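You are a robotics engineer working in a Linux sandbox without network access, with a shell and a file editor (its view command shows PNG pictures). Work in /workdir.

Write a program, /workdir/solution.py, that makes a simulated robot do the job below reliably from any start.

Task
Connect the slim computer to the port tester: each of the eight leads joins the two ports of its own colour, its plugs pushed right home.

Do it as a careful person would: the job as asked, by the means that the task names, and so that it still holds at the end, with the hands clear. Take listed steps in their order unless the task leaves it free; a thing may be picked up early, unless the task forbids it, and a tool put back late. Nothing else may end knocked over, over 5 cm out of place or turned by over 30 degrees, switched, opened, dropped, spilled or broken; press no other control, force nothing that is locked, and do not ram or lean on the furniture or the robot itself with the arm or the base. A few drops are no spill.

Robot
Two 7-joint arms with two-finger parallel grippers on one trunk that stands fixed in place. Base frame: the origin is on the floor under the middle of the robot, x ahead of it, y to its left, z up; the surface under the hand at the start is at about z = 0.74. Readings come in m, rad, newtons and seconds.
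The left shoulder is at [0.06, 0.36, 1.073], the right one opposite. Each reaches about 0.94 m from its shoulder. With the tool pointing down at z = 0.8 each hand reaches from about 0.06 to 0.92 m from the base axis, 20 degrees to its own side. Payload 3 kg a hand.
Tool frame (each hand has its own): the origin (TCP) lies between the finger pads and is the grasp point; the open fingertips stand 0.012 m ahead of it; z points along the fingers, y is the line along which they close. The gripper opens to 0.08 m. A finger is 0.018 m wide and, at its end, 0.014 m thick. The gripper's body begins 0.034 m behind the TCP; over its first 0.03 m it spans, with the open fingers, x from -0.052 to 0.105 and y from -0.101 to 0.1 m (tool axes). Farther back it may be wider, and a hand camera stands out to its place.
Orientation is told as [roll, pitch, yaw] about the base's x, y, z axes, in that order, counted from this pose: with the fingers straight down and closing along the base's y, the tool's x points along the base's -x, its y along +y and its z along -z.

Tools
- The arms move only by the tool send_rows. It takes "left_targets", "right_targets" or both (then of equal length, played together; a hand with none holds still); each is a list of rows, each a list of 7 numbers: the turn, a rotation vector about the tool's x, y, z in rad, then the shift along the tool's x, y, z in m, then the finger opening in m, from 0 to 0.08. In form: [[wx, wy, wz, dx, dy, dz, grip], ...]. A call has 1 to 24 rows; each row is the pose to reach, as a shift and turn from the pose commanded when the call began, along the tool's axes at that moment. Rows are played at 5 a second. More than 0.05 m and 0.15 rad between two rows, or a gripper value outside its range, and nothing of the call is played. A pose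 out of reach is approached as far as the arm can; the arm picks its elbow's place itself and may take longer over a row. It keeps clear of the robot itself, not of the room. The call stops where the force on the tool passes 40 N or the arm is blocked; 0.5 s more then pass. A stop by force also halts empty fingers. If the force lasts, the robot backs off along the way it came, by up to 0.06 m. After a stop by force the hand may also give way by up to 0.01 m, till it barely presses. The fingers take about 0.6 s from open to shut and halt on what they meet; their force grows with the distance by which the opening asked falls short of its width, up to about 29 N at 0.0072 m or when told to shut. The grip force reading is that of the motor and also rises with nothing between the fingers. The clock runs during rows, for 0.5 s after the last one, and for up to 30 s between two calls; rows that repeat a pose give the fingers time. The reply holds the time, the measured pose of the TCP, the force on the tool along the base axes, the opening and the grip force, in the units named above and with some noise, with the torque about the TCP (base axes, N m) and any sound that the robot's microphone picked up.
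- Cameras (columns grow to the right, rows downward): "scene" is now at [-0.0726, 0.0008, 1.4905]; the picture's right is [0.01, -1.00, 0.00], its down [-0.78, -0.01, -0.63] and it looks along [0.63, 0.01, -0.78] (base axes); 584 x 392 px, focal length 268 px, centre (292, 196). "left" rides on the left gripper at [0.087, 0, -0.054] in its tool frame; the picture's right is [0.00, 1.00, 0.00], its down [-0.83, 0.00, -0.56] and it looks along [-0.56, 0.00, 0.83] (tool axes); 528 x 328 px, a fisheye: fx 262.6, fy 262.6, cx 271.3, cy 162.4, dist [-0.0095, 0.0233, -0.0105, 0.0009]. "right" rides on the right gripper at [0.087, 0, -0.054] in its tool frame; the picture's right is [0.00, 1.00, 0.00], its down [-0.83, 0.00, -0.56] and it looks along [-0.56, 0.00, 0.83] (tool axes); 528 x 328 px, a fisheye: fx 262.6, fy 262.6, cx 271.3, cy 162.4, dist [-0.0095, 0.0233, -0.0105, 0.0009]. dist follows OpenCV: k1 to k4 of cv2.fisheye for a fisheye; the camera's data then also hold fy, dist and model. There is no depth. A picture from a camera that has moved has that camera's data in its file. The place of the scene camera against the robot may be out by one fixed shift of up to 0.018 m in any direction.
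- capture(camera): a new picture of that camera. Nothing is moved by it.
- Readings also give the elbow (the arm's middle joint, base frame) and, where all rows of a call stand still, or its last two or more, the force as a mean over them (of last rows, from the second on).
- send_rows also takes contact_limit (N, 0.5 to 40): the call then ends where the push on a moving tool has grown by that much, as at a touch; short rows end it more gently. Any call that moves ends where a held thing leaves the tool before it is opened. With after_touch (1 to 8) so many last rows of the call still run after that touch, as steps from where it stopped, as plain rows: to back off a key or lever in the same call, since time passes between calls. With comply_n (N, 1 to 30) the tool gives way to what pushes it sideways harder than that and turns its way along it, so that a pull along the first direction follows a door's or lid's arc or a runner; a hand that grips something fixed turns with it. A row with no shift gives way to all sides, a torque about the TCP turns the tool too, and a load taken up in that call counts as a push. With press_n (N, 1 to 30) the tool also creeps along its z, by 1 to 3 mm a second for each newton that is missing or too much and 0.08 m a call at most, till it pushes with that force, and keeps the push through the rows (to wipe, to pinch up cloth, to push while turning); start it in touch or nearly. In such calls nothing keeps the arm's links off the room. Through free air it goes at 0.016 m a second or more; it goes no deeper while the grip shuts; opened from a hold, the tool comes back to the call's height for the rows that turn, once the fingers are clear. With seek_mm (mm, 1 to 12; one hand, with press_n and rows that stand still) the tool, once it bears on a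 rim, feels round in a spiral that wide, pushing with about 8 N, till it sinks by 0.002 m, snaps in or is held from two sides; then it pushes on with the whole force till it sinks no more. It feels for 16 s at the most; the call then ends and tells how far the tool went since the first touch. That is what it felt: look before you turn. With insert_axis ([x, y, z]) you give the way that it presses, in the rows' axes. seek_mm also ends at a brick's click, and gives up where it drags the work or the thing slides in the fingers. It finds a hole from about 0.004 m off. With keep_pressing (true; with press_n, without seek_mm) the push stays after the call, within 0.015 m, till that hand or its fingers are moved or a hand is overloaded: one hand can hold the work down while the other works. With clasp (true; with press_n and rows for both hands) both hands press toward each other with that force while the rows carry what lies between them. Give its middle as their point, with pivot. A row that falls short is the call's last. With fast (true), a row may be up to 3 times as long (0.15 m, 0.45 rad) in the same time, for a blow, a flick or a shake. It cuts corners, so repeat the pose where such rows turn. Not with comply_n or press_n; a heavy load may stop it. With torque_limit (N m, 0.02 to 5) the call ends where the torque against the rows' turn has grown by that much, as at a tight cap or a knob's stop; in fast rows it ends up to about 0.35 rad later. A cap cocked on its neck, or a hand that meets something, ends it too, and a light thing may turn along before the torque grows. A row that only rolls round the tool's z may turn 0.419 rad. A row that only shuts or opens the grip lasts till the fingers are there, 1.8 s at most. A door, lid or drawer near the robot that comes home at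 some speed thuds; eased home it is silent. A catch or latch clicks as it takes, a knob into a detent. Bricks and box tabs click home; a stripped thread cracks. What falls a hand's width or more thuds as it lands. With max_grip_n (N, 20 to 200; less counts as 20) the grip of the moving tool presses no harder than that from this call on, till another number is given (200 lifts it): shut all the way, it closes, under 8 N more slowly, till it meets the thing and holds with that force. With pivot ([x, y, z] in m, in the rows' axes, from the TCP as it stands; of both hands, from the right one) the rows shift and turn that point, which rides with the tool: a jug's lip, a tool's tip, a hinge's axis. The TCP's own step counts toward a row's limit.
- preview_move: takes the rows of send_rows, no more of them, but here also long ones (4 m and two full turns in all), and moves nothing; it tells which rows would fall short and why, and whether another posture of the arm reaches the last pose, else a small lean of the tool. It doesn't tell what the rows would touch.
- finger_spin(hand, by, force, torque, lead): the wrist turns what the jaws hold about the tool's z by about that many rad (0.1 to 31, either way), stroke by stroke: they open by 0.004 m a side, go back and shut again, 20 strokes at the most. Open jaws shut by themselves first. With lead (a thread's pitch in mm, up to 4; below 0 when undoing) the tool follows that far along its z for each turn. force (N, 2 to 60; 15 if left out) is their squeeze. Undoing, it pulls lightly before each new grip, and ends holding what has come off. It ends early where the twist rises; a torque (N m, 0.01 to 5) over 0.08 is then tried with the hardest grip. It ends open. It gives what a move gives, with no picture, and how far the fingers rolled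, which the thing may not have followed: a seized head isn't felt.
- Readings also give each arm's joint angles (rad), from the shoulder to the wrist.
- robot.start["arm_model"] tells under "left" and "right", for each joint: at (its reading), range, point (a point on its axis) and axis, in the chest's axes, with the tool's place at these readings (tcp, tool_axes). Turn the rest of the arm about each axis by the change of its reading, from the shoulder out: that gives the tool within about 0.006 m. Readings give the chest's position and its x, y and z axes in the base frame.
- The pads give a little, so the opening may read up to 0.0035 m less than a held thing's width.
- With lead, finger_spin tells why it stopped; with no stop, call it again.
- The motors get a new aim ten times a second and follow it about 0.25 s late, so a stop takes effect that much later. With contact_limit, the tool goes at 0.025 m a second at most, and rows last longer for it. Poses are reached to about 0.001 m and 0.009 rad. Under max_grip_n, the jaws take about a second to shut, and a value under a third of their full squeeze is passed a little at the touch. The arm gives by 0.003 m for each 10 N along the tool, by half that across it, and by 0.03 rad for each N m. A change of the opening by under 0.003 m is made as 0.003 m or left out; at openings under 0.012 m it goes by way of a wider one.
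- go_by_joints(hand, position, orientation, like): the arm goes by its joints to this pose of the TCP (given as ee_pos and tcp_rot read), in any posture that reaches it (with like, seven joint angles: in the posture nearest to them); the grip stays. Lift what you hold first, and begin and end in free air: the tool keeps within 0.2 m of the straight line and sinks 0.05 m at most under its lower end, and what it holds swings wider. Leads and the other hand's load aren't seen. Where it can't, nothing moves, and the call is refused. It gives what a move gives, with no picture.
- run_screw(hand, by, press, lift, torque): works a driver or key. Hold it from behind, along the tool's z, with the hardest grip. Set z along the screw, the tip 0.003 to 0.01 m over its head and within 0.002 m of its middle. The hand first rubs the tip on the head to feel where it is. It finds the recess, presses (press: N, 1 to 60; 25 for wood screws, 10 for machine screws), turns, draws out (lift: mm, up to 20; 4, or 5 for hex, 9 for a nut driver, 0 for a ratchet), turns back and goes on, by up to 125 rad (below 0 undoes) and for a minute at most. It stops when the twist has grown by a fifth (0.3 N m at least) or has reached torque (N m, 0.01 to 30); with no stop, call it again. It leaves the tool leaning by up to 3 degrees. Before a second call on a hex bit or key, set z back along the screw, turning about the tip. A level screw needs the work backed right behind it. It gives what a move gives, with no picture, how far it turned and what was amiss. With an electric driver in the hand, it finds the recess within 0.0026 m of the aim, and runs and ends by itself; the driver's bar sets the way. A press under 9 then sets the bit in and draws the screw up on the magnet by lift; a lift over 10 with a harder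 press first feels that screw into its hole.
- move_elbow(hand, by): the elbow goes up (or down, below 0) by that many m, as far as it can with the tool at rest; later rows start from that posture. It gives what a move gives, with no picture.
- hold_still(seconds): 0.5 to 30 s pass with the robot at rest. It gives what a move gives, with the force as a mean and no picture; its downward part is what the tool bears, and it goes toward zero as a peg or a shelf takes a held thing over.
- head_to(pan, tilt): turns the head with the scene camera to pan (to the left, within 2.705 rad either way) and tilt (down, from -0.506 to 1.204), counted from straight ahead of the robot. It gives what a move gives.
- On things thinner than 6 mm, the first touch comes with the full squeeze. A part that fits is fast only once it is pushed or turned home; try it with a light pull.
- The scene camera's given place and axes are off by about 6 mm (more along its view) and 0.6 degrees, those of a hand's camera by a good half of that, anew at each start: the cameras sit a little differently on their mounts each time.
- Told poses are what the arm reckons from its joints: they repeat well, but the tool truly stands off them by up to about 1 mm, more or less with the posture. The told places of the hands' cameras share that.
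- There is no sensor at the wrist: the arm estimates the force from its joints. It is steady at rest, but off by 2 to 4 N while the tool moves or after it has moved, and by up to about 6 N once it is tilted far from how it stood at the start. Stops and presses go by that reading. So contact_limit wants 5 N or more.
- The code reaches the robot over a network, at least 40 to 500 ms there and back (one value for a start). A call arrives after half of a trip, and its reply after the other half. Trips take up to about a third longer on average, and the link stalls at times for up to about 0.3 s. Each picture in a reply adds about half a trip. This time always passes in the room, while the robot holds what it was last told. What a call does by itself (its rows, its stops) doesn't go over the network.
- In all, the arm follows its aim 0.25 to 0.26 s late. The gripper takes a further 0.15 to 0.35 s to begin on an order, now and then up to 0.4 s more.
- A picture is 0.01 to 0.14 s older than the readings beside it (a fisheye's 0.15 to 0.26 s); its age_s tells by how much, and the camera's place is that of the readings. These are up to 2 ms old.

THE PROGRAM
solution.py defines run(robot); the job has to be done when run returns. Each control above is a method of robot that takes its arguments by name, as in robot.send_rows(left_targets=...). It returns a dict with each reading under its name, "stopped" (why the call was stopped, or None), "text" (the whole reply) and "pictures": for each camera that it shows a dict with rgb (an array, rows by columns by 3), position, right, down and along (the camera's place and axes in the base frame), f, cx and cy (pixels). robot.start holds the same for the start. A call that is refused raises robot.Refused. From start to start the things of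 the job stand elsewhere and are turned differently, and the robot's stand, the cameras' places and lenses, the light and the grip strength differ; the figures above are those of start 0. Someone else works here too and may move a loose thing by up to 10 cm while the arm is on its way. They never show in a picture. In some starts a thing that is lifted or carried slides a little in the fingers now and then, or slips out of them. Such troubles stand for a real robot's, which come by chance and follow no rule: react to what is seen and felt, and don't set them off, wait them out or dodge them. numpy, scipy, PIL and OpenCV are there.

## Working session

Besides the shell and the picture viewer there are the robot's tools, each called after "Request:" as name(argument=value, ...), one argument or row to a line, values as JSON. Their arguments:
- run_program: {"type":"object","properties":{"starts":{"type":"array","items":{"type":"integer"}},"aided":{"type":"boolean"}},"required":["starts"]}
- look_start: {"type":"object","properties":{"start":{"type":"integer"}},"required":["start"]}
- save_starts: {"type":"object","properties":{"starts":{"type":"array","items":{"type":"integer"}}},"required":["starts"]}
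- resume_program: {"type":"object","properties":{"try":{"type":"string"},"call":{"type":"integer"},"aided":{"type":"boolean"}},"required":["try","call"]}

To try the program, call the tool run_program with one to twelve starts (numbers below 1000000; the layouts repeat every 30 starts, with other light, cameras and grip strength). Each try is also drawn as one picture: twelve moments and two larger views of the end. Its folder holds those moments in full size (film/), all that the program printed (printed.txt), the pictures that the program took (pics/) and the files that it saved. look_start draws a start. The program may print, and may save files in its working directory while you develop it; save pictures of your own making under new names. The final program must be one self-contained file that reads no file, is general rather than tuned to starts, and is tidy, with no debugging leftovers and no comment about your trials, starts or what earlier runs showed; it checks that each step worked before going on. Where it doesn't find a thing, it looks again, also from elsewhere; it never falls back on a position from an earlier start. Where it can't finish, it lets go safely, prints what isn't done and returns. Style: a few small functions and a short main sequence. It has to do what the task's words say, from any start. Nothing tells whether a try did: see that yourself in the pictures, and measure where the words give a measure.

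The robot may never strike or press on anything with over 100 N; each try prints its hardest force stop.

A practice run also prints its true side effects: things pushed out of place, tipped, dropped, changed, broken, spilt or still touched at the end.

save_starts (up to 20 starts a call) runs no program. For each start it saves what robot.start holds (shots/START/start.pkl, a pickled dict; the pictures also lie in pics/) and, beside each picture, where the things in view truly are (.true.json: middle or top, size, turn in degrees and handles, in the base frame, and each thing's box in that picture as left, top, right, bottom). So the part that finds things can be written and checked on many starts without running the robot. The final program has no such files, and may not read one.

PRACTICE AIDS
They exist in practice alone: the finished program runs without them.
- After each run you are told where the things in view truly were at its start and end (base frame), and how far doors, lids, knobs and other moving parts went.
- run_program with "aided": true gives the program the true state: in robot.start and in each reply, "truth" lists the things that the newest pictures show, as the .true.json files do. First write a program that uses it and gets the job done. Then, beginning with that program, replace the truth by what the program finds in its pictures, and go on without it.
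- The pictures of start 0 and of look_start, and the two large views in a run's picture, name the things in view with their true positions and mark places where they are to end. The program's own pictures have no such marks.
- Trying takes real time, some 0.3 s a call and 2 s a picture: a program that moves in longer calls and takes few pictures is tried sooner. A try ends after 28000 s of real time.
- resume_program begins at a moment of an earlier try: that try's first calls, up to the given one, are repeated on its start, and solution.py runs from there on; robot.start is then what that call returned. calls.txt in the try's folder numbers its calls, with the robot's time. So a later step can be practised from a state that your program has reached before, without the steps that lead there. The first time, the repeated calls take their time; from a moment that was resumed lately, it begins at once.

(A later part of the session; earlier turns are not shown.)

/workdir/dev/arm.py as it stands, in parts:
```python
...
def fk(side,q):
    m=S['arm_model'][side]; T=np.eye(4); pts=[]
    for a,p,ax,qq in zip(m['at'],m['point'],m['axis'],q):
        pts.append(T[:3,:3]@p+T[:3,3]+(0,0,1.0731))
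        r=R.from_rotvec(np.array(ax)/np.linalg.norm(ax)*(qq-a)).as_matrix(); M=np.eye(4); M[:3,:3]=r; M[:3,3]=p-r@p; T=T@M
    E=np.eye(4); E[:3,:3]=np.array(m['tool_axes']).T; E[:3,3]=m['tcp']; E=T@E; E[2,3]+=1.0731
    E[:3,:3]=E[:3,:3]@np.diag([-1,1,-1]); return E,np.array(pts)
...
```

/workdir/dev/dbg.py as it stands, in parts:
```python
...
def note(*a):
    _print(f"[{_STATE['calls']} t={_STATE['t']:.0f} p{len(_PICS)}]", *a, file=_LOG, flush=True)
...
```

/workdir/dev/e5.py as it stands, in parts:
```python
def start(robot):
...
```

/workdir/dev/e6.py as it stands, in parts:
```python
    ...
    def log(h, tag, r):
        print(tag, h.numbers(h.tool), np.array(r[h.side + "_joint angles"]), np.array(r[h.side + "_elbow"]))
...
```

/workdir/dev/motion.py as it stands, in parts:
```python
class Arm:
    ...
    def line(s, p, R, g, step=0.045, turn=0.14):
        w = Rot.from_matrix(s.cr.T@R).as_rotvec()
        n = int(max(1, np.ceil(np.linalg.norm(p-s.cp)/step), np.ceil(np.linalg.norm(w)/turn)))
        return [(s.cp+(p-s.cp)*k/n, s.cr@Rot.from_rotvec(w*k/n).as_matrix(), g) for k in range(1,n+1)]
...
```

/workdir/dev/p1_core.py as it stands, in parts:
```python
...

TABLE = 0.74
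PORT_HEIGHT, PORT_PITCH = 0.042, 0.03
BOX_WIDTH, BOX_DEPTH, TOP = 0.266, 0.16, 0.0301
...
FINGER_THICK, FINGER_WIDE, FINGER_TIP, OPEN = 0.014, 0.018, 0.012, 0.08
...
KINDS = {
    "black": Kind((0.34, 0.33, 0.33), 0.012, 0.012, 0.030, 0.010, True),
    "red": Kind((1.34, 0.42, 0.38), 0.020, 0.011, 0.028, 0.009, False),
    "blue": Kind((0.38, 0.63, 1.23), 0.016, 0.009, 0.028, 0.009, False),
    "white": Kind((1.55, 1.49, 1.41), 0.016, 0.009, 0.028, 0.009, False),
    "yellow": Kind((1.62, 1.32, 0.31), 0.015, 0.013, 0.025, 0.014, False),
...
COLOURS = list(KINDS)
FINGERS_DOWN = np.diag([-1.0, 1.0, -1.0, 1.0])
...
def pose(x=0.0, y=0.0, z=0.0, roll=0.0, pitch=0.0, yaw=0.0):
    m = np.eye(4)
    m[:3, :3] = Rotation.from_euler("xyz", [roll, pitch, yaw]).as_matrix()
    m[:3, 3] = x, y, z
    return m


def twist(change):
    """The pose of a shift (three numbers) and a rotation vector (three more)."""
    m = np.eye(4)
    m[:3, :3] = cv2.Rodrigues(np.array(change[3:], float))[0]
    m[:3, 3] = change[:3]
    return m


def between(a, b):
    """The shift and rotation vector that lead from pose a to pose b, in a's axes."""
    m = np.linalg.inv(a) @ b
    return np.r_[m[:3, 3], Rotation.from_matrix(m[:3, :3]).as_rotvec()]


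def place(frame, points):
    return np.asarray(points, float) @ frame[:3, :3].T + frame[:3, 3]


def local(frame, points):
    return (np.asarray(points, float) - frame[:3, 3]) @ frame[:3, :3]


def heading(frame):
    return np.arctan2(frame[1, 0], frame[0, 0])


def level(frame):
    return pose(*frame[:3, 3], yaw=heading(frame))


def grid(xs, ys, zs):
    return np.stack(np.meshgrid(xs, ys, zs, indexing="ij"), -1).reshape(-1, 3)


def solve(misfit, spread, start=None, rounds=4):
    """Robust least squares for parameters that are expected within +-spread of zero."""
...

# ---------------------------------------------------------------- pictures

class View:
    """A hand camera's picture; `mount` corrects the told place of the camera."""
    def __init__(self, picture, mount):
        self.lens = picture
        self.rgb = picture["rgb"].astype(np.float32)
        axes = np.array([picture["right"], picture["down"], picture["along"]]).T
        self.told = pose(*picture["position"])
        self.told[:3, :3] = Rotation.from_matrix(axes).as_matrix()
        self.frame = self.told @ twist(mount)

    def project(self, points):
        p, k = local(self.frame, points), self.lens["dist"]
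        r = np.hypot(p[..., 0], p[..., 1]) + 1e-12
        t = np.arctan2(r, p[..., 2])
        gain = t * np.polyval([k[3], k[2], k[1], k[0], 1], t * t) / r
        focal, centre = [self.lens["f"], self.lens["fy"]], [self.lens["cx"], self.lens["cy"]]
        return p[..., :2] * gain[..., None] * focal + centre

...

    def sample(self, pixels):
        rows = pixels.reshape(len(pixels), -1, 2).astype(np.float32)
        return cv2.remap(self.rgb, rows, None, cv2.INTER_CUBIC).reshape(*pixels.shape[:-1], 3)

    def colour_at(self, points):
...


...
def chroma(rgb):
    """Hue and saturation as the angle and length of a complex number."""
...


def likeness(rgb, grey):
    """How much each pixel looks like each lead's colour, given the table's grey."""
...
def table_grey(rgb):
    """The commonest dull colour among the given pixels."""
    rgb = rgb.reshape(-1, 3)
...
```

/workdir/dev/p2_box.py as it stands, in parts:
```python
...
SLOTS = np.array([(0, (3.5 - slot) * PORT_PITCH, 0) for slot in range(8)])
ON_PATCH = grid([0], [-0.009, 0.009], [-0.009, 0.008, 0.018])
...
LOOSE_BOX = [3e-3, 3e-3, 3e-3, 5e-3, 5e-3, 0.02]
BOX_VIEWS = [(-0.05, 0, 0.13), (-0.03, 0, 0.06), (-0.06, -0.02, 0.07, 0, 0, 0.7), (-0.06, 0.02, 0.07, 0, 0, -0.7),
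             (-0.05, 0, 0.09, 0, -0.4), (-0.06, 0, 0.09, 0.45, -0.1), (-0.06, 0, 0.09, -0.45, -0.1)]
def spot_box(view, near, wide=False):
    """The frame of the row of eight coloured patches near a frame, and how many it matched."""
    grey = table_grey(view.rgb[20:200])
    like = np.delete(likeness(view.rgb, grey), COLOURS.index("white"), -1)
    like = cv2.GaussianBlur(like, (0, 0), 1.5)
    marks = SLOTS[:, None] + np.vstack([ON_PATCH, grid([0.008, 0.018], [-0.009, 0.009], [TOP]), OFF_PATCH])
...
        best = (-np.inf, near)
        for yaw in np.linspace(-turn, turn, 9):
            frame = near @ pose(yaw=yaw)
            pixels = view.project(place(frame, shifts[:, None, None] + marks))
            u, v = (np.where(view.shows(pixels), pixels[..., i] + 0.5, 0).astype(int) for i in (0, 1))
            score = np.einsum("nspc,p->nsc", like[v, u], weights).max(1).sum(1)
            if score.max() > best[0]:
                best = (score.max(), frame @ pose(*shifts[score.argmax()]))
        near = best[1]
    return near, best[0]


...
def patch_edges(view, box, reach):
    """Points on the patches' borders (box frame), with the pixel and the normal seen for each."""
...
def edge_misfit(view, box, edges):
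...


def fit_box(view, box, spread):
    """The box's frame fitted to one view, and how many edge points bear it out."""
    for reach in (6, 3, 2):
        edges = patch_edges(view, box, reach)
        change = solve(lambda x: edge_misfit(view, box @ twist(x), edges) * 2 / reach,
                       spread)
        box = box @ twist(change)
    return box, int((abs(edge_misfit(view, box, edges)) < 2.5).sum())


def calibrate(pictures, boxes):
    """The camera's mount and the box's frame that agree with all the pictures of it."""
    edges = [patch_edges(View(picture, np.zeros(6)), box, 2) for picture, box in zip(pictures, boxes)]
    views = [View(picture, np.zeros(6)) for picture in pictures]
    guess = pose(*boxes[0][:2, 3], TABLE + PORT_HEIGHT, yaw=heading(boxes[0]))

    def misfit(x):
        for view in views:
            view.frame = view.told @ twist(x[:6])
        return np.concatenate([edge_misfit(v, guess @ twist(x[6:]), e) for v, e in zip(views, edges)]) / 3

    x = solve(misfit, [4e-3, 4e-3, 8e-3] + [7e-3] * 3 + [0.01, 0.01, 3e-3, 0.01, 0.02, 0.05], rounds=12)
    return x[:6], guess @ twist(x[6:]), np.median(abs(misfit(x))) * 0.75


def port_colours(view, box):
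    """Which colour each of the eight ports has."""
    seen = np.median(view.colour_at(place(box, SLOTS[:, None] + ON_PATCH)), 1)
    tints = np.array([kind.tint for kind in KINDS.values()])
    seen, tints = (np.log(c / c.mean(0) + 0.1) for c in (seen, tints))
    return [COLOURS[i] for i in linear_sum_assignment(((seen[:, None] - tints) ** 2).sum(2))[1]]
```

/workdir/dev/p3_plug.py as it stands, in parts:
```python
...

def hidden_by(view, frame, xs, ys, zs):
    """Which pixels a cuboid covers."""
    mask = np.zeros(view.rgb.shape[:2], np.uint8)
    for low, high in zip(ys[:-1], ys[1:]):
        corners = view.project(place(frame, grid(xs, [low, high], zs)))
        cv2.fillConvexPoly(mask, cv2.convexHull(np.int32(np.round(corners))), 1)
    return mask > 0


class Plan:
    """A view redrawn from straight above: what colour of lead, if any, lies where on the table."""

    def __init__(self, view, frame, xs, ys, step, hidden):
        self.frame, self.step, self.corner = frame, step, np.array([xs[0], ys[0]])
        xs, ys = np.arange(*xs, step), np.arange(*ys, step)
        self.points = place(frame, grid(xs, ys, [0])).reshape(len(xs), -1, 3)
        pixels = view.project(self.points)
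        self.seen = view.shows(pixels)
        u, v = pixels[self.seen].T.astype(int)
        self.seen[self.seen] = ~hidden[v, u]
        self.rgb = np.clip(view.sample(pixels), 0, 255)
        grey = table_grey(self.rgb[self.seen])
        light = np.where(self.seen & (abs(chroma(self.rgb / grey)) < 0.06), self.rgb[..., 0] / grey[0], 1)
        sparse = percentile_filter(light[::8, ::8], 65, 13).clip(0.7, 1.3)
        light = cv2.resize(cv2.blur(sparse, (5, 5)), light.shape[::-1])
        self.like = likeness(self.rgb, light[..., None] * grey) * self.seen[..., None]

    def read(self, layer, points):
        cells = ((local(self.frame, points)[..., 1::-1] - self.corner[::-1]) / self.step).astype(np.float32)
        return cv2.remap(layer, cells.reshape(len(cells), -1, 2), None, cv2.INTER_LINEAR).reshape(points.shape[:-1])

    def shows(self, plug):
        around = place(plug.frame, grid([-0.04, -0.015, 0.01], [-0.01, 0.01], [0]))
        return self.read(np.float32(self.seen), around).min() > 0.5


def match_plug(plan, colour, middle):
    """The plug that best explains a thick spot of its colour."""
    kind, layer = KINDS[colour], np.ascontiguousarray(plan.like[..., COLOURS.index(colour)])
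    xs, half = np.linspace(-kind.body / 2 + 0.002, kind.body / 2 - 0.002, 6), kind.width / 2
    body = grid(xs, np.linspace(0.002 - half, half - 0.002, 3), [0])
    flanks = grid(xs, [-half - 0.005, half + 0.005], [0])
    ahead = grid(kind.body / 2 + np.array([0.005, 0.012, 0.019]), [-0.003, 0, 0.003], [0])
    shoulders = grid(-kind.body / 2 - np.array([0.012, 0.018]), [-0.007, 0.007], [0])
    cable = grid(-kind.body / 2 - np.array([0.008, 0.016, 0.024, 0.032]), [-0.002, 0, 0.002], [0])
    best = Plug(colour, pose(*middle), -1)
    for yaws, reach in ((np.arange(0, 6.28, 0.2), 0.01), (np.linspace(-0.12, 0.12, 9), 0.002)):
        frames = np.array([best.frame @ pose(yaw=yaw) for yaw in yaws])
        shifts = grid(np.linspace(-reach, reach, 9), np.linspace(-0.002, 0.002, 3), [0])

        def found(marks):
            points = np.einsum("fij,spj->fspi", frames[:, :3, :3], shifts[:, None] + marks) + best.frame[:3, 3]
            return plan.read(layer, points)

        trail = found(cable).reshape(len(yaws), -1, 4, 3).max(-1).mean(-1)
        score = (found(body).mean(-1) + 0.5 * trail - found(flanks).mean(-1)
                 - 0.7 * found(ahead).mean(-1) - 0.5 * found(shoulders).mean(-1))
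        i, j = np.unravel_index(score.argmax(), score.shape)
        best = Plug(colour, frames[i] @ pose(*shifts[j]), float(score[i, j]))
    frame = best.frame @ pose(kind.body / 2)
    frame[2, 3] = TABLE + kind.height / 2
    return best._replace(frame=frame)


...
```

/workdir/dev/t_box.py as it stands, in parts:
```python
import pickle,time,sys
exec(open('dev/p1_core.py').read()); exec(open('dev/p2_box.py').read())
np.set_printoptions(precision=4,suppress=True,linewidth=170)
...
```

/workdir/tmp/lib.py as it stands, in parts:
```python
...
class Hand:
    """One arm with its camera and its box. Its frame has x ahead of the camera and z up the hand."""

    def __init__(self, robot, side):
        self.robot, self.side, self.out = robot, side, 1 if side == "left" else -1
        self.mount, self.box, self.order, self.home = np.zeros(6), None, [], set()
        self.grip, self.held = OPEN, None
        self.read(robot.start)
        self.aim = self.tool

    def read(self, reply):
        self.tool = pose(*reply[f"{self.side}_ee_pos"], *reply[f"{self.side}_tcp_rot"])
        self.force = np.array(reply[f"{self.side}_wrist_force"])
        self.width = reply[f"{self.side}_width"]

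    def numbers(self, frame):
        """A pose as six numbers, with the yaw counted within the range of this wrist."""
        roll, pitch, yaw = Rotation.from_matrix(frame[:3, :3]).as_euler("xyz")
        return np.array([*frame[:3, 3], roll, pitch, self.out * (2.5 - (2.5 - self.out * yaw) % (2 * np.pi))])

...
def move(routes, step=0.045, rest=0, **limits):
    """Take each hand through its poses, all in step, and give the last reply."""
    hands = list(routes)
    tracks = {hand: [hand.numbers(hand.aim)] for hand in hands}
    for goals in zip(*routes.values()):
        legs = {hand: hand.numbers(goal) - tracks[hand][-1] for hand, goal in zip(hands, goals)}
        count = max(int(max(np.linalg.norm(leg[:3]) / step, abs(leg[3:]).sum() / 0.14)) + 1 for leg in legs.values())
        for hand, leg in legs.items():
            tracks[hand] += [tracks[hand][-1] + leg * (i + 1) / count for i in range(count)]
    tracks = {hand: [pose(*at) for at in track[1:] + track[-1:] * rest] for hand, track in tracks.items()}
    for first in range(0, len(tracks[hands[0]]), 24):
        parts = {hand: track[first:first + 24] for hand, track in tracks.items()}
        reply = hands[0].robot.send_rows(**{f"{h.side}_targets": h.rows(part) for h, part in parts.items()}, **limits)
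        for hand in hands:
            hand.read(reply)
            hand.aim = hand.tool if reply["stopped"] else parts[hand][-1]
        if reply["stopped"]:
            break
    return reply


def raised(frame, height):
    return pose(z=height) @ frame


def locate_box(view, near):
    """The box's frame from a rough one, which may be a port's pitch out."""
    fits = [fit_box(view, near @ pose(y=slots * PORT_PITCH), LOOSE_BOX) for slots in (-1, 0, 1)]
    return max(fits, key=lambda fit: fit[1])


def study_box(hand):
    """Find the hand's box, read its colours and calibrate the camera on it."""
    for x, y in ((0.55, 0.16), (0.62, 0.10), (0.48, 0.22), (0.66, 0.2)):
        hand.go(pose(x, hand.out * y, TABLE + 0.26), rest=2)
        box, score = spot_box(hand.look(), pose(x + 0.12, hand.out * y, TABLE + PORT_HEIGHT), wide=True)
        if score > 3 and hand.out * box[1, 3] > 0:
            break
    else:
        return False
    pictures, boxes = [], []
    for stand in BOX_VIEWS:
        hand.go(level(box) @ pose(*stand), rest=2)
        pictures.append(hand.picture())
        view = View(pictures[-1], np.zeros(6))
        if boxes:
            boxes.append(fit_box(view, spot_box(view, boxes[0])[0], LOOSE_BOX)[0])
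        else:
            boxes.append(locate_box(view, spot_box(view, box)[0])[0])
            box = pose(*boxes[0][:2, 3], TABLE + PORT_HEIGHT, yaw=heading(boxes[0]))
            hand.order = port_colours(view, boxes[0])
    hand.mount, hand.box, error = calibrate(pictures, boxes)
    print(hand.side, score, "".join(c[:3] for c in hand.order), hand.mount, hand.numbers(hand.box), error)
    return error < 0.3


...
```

```bash
cd /workdir && python3 - <<'E'
s=open('dev/p2_box.py').read()
s=s[:s.index('def port_colours')]+'''def port_colours(view, box):
    """Which colour each of the eight ports has, and how badly the colours match."""
    seen = np.median(view.colour_at(place(box, SLOTS[:, None] + np.vstack([ON_PATCH[2::3], ON_TAG]))), 1).clip(1)
    tints = np.array([kind.tint for kind in KINDS.values()])
    seen, tints = (np.log(c / c.mean(0) + 0.1) for c in (seen, tints))
    unlike = ((seen[:, None] - tints) ** 2).sum(2)
    slots, colours = linear_sum_assignment(unlike)
    return [COLOURS[i] for i in colours], unlike[slots, colours].sum()


def locate_box(view, near, wide=False):
    """The box's frame and its support, from a rough frame. The colours settle which port is which."""
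    near = spot_box(view, near, wide)[0]
    fits = [fit_box(view, near @ pose(y=slots * PORT_PITCH), LOOSE_BOX) for slots in (-1, 0, 1)]
    return min(fits, key=lambda fit: port_colours(view, fit[0])[1])
'''
s=s.replace("OFF_PATCH = ","ON_TAG = grid([0.008, 0.018], [-0.009, 0.009], [TOP])\nOFF_PATCH = ")
s=s.replace("grid([0.008, 0.018], [-0.009, 0.009], [TOP]), OFF_PATCH]","ON_TAG, OFF_PATCH]")
s=s.replace("""        change = solve(lambda x: edge_misfit(view, box @ twist(x), edges) * 2 / reach,
                       spread)
        box = box @ twist(change)""","""        box = box @ twist(solve(lambda x: edge_misfit(view, box @ twist(x), edges) * 2 / reach, spread))""")
s=s.replace("LOOSE_BOX = [3e-3, 3e-3, 3e-3, 5e-3, 5e-3, 0.02]","LOOSE_BOX, KNOWN_BOX = [3e-3, 3e-3, 3e-3, 5e-3, 5e-3, 0.02], [3e-3, 3e-3, 1e-3, 3e-3, 1e-3, 0.02]")
open('dev/p2_box.py','w').write(s)

s=open('dev/p1_core.py').read()
s=s.replace('''        self.frame = self.told @ twist(mount)
''','''        self.frame = self.told @ twist(mount)
        self.hidden = np.zeros(self.rgb.shape[:2], np.uint8)
''')
s=s.replace('''    def sample(self, pixels):''','''    def hide(self, frame, xs, ys, zs):
        """Mark what a cuboid covers."""
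        for low, high in zip(ys[:-1], ys[1:]):
            corners = self.project(place(frame, grid(xs, [low, high], zs)))
            cv2.fillConvexPoly(self.hidden, cv2.convexHull(np.int32(np.round(corners))), 1)

    def sample(self, pixels):''')
s=s.replace('''def grid(xs''','''def raised(frame, height):
    return pose(z=height) @ frame


def apart(a, b):
    """The distance of two frames along the table."""
    return np.linalg.norm(a[:2, 3] - b[:2, 3])


def grid(xs''')
open('dev/p1_core.py','w').write(s)

s=open('dev/p3_plug.py').read()
new='''class Plan:
    """The table from straight above, each spot from the nearest view: what colour of lead lies where."""

    def __init__(self, views, frame, xs, ys, step):
        self.frame = pose(*frame[:2, 3], TABLE + 0.007, yaw=heading(frame))
        self.step, self.corner = step, np.array([xs[0], ys[0]])
        xs, ys = np.arange(*xs, step), np.arange(*ys, step)
        self.points = place(self.frame, grid(xs, ys, [0])).reshape(len(xs), -1, 3)
        likes, nearness = zip(*map(self.redraw, views))
        self.seen = np.float32(sum(nearness) > 0)
        self.like = sum(like * near[..., None] for like, near in zip(likes, nearness)) / (sum(nearness) + 1e-30)[..., None]
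        disc = cv2.getStructuringElement(cv2.MORPH_ELLIPSE, (round(0.007 / step),) * 2)
        self.thick = cv2.morphologyEx(self.like, cv2.MORPH_OPEN, disc)

    def redraw(self, view):
        pixels = view.project(self.points)
        seen = view.shows(pixels)
        u, v = pixels[seen].T.astype(int)
        seen[seen] = view.hidden[v, u] == 0
        rgb = np.clip(view.sample(pixels), 0, 255)
        away = np.linalg.norm(self.points[..., :2] - view.frame[:2, 3], axis=2)
        grey = table_grey(rgb[seen & (away < 0.25)])
        light = np.where(seen & (abs(chroma(rgb / grey)) < 0.06), rgb[..., 0] / grey[0], 1)
        sparse = percentile_filter(light[::8, ::8], 65, 13).clip(0.7, 1.3)
        light = cv2.resize(cv2.blur(sparse, (5, 5)), light.shape[::-1])
        return likeness(rgb, light[..., None] * grey), np.float32(seen * np.exp(-away / 0.015))

    def read(self, layer, points):
        cells = ((local(self.frame, points)[..., 1::-1] - self.corner[::-1]) / self.step).astype(np.float32)
        found = cv2.remap(layer, cells.reshape(len(cells), -1, 2), None, cv2.INTER_LINEAR)
        return found.reshape(points.shape[:-1] + layer.shape[2:])

    def foreign(self, layer, colour, points):
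        """How much a layer shows of the other colours at these points."""
        return np.delete(self.read(layer, points), COLOURS.index(colour), -1).max(-1)

    def shows(self, plug):
        around = place(plug.frame, grid([-0.025, -0.012, 0.002], [-0.004, 0.004], [0]))
        return self.read(self.seen, around).min() > 0.5


'''
s=s[:s.index('def hidden_by')]+new+s[s.index('def match_plug'):]
open('dev/p3_plug.py','w').write(s)
E
cat > dev/p4_hand.py <<'E'
# ---------------------------------------------------------------- the hands

POSTURE = [-0.7, -0.3, 0.8, 2.3, 0.35, 0.9, -0.3]
HULL = np.vstack([grid([-0.016, 0.016], np.linspace(-0.095, 0.095, 13), [0.033]),
                  grid([-0.025, 0.025], np.linspace(-0.103, 0.103, 13), [0.052]),
                  grid([-0.032, 0.032], np.linspace(-0.103, 0.103, 13), [0.075]),
                  grid([-0.088, -0.05, 0.03, 0.054], [-0.024, 0, 0.024], [0.044]),
                  grid([-0.107], [-0.024, 0, 0.024], [0.062]),
                  grid([-0.01, 0.01], [-0.027, 0.027], [-0.012, 0.005]), grid([-0.01, 0.01], [-0.04, 0.04], [0.02])])


class Hand:
    """One arm with its camera and its box. Its frame has x ahead of the camera and z up the hand."""

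    def __init__(self, robot, side):
        self.robot, self.side, self.out = robot, side, 1 if side == "left" else -1
        self.shoulder = pose(*robot.start["arm_model"][side]["point"][0])
        self.other, self.mount, self.box, self.order, self.home = None, np.zeros(6), None, [], set()
        self.grip, self.held, self.heard = OPEN, None, ""
        self.read(robot.start)
        self.aim = self.tool

    def read(self, reply):
        self.tool = pose(*reply[f"{self.side}_ee_pos"], *reply[f"{self.side}_tcp_rot"])
        self.force = np.array(reply[f"{self.side}_wrist_force"])
        self.width, self.joints = reply[f"{self.side}_width"], np.array(reply[f"{self.side}_joint angles"])
        self.heard += "".join(line for line in reply["text"].splitlines() if line.startswith("heard"))

    def numbers(self, frame):
        """A pose as six numbers, with the yaw counted within the range of this wrist."""
        roll, pitch, yaw = Rotation.from_matrix(frame[:3, :3]).as_euler("xyz")
        return np.array([*frame[:3, 3], roll, pitch, self.out * (2.7 - (2.7 - self.out * yaw) % (2 * np.pi))])

    def rows(self, frames):
        changes = [between(self.aim @ FINGERS_DOWN, frame @ FINGERS_DOWN) for frame in frames]
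        return [[*map(float, change[3:]), *map(float, change[:3]), float(self.grip)] for change in changes]

    def go(self, *frames, **how):
        return move({self: frames}, **how)

    def reach(self, goal):
        """Go to a pose in free air and take out what the arm misses it by."""
        arrived = self.go(goal, step=0.02, rest=1)
        miss = between(self.aim, self.tool)
        if arrived and (np.linalg.norm(miss[:3]) > 0.0009 or np.linalg.norm(miss[3:]) > 0.012):
            self.aim = self.aim @ twist(0.7 * miss)
            arrived = self.go(goal, rest=1)
        return arrived

    def set_grip(self, opening):
        self.grip = opening
        return self.go(self.aim, rest=3)

    def rise(self, height):
        return self.go(raised(self.aim, max(TABLE + height - self.aim[2, 3], 0)))

    def look(self):
        view = View(self.robot.capture(camera=self.side)["pictures"][self.side], self.mount)
        for side in (1, -1):
            span = side * (self.width / 2 + np.array([-0.002, FINGER_THICK + 0.003]))
            view.hide(self.tool, [-0.011, 0.011], span, [-FINGER_TIP - 0.002, 0.01])
            view.hide(self.tool, [-0.011, 0.011], span + side * 0.012, [0.006, 0.04])
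        return view

    def port(self, colour):
        return self.box @ pose(*SLOTS[self.order.index(colour)])

    def middle(self):
        """The point between the two boxes' faces."""
        return pose(*(self.box[:3, 3] + self.other.box[:3, 3]) / 2)

    def off_shoulder(self, frame, least=0.28):
        """The pose, moved ahead if the arm cannot fold that far."""
        ahead, aside = frame[:2, 3] - self.shoulder[:2, 3]
        return pose(max(np.sqrt(max(least ** 2 - aside ** 2, 0)) - ahead, 0)) @ frame

    def fits(self, frame):
        """Whether the hand can stand at a pose, clear of the boxes, their plugs and the things at the sides."""
        hull = place(frame, HULL)
        for hand in (self, self.other):
            x, y, z = local(hand.box, hull).T
            if ((x > -0.004) & (x < BOX_DEPTH) & (abs(y) < BOX_WIDTH / 2 + 0.004) & (z < TOP + 0.004)).any():
                return False
            for colour in hand.home:
                x, y, z = local(hand.port(colour), hull).T
                if ((x > -0.034) & (x < 0) & (abs(y) < 0.016) & (z < 0.008)).any():
                    return False
        return 0.225 < apart(frame, self.shoulder) < 0.79 and abs(hull[:, 1] - self.middle()[1, 3]).max() < ROOM + 0.03


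def move(routes, step=0.045, rest=0, **limits):
    """Take each hand through its poses, all in step; tell whether they got there."""
    hands = list(routes)
    tracks = {hand: [hand.numbers(hand.aim)] for hand in hands}
    for goals in zip(*routes.values()):
        legs = {hand: hand.numbers(goal) - tracks[hand][-1] for hand, goal in zip(hands, goals)}
        count = max(int(max(np.linalg.norm(leg[:3]) / step, abs(leg[3:]).sum() / 0.14)) + 1 for leg in legs.values())
        for hand, leg in legs.items():
            tracks[hand] += [tracks[hand][-1] + leg * (i + 1) / count for i in range(count)]
    tracks = {hand: [pose(*at) for at in track[1:] + track[-1:] * rest] for hand, track in tracks.items()}
    for first in range(0, len(tracks[hands[0]]), 24):
        parts = {hand: track[first:first + 24] for hand, track in tracks.items()}
        reply = hands[0].robot.send_rows(**{f"{h.side}_targets": h.rows(part) for h, part in parts.items()}, **limits)
        for hand in hands:
            hand.read(reply)
            short = f"{hand.side} hand out of reach" in reply["text"] and np.linalg.norm(between(parts[hand][-1], hand.tool)) > 0.002
            hand.aim = hand.tool if reply["stopped"] or short else parts[hand][-1]
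        if reply["stopped"]:
            return False
    return all(np.allclose(hand.aim, track[-1], atol=0.01) for hand, track in tracks.items())


def park(*hands):
    """Take the hands out of the way, and the arms back to their usual posture."""
    spots = {hand: pose(0.48, hand.out * 0.5, TABLE + 0.28) for hand in hands}
    move({hand: [raised(hand.aim, max(TABLE + 0.2 - hand.aim[2, 3], 0)), spot] for hand, spot in spots.items()})
    for hand, spot in spots.items():
        if abs(hand.joints - POSTURE).max() > 0.9:
            hand.read(hand.robot.go_by_joints(hand=hand.side, position=spot[:3, 3].tolist(), orientation=[0, 0, 0], like=POSTURE))
            hand.aim = hand.tool


def study_box(hand, first_look):
    """Find the hand's box, read its colours and calibrate the camera on it."""
    hand.go(first_look, rest=2)
    box, score = spot_box(hand.look(), pose(*first_look[:2, 3] + (0.12, 0), TABLE + PORT_HEIGHT), wide=True)
    if score < 3 or hand.out * box[1, 3] < 0:
        return False
    views, boxes = [], []
    for stand in BOX_VIEWS:
        hand.go(level(box) @ pose(*stand), rest=2)
        views.append(hand.look())
        boxes.append(locate_box(views[-1], boxes[0] if boxes else box)[0])
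        box = pose(*boxes[0][:2, 3], TABLE + PORT_HEIGHT, yaw=heading(boxes[0]))
    hand.rise(0.2)
    mount, box, error = calibrate(views, boxes)
    hand.order, unlike = port_colours(views[0], boxes[0])
    note(hand.side, score, "".join(c[:3] for c in hand.order), unlike, mount, hand.numbers(box), error)  # dbg
    if error < 0.28 and abs(box[2, 3] - TABLE - PORT_HEIGHT) < 0.008:
        hand.mount, hand.box = mount, box
    return hand.box is not None


def follow_box(hand, view):
    """Bring the box's frame up to date; tell whether the view shows the box."""
    box, support = fit_box(view, hand.box, KNOWN_BOX)
    if support < 70 or port_colours(view, box)[0] != hand.order:
        box, support = locate_box(view, hand.box, wide=True)
    note("box", hand.side, support, np.round(between(hand.box, box) * 1000, 1))  # dbg
    if support < 70 or port_colours(view, box)[0] != hand.order:
        return False
    hand.box = box
    return True
E
python3 - <<'E'
s=open('/workdir/dev/p2_box.py').read()
s=s.replace('''def calibrate(pictures, boxes):
    """The camera's mount and the box's frame that agree with all the pictures of it."""
    edges = [patch_edges(View(picture, np.zeros(6)), box, 2) for picture, box in zip(pictures, boxes)]
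    views = [View(picture, np.zeros(6)) for picture in pictures]
''','''def calibrate(views, boxes):
    """The camera's mount and the box's frame that agree with all the views of it."""
    edges = [patch_edges(view, box, 2) for view, box in zip(views, boxes)]
''')
open('/workdir/dev/p2_box.py','w').write(s)
s=open('/workdir/dev/p4_hand.py').read()
s=s.replace('''    mount, box, error = calibrate(views, boxes)
    hand.order, unlike = port_colours(views[0], boxes[0])
''','''    mount, box, error = calibrate(views, boxes)
    hand.order, unlike = port_colours(views[0], box)
''')
open('/workdir/dev/p4_hand.py','w').write(s)
s=open('/workdir/dev/p1_core.py').read()
s=s.replace("TABLE = 0.74\n","TABLE, ROOM = 0.74, 0.44\n")
open('/workdir/dev/p1_core.py','w').write(s)
E
sed -n 1,200p dev/p2_box.py | sed -n 1,30p
```

```text
# ---------------------------------------------------------------- the two boxes

SLOTS = np.array([(0, (3.5 - slot) * PORT_PITCH, 0) for slot in range(8)])
ON_PATCH = grid([0], [-0.009, 0.009], [-0.009, 0.008, 0.018])
ON_TAG = grid([0.008, 0.018], [-0.009, 0.009], [TOP])
OFF_PATCH = np.array([(0, 0, -0.02), (0, 0, 0.027), (0.028, 0, TOP)])
LOOSE_BOX, KNOWN_BOX = [3e-3, 3e-3, 3e-3, 5e-3, 5e-3, 0.02], [3e-3, 3e-3, 1e-3, 3e-3, 1e-3, 0.02]
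BOX_VIEWS = [(-0.05, 0, 0.13), (-0.03, 0, 0.06), (-0.06, -0.02, 0.07, 0, 0, 0.7), (-0.06, 0.02, 0.07, 0, 0, -0.7),
             (-0.05, 0, 0.09, 0, -0.4), (-0.06, 0, 0.09, 0.45, -0.1), (-0.06, 0, 0.09, -0.45, -0.1)]


def spot_box(view, near, wide=False):
    """The frame of the row of eight coloured patches near a frame, and how many it matched."""
    grey = table_grey(view.rgb[20:200])
    like = np.delete(likeness(view.rgb, grey), COLOURS.index("white"), -1)
    like = cv2.GaussianBlur(like, (0, 0), 1.5)
    marks = SLOTS[:, None] + np.vstack([ON_PATCH, ON_TAG, OFF_PATCH])
    weights = np.r_[np.full(10, 1 / 10), np.full(3, -1 / 5)].astype(np.float32)
    for reach, turn, count in [(0.16, 0.28, 73)] * wide + [(0.016, 0.09, 13), (0.004, 0.02, 7)]:
        shifts = grid(np.linspace(-reach, reach, count), np.linspace(-reach, reach, count // 2 + 1), [0])
        best = (-np.inf, near)
        for yaw in np.linspace(-turn, turn, 9):
            frame = near @ pose(yaw=yaw)
            pixels = view.project(place(frame, shifts[:, None, None] + marks))
            u, v = (np.where(view.shows(pixels), pixels[..., i] + 0.5, 0).astype(int) for i in (0, 1))
            score = np.einsum("nspc,p->nsc", like[v, u], weights).max(1).sum(1)
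            if score.max() > best[0]:
                best = (score.max(), frame @ pose(*shifts[score.argmax()]))
        near = best[1]
    return near, best[0]
```

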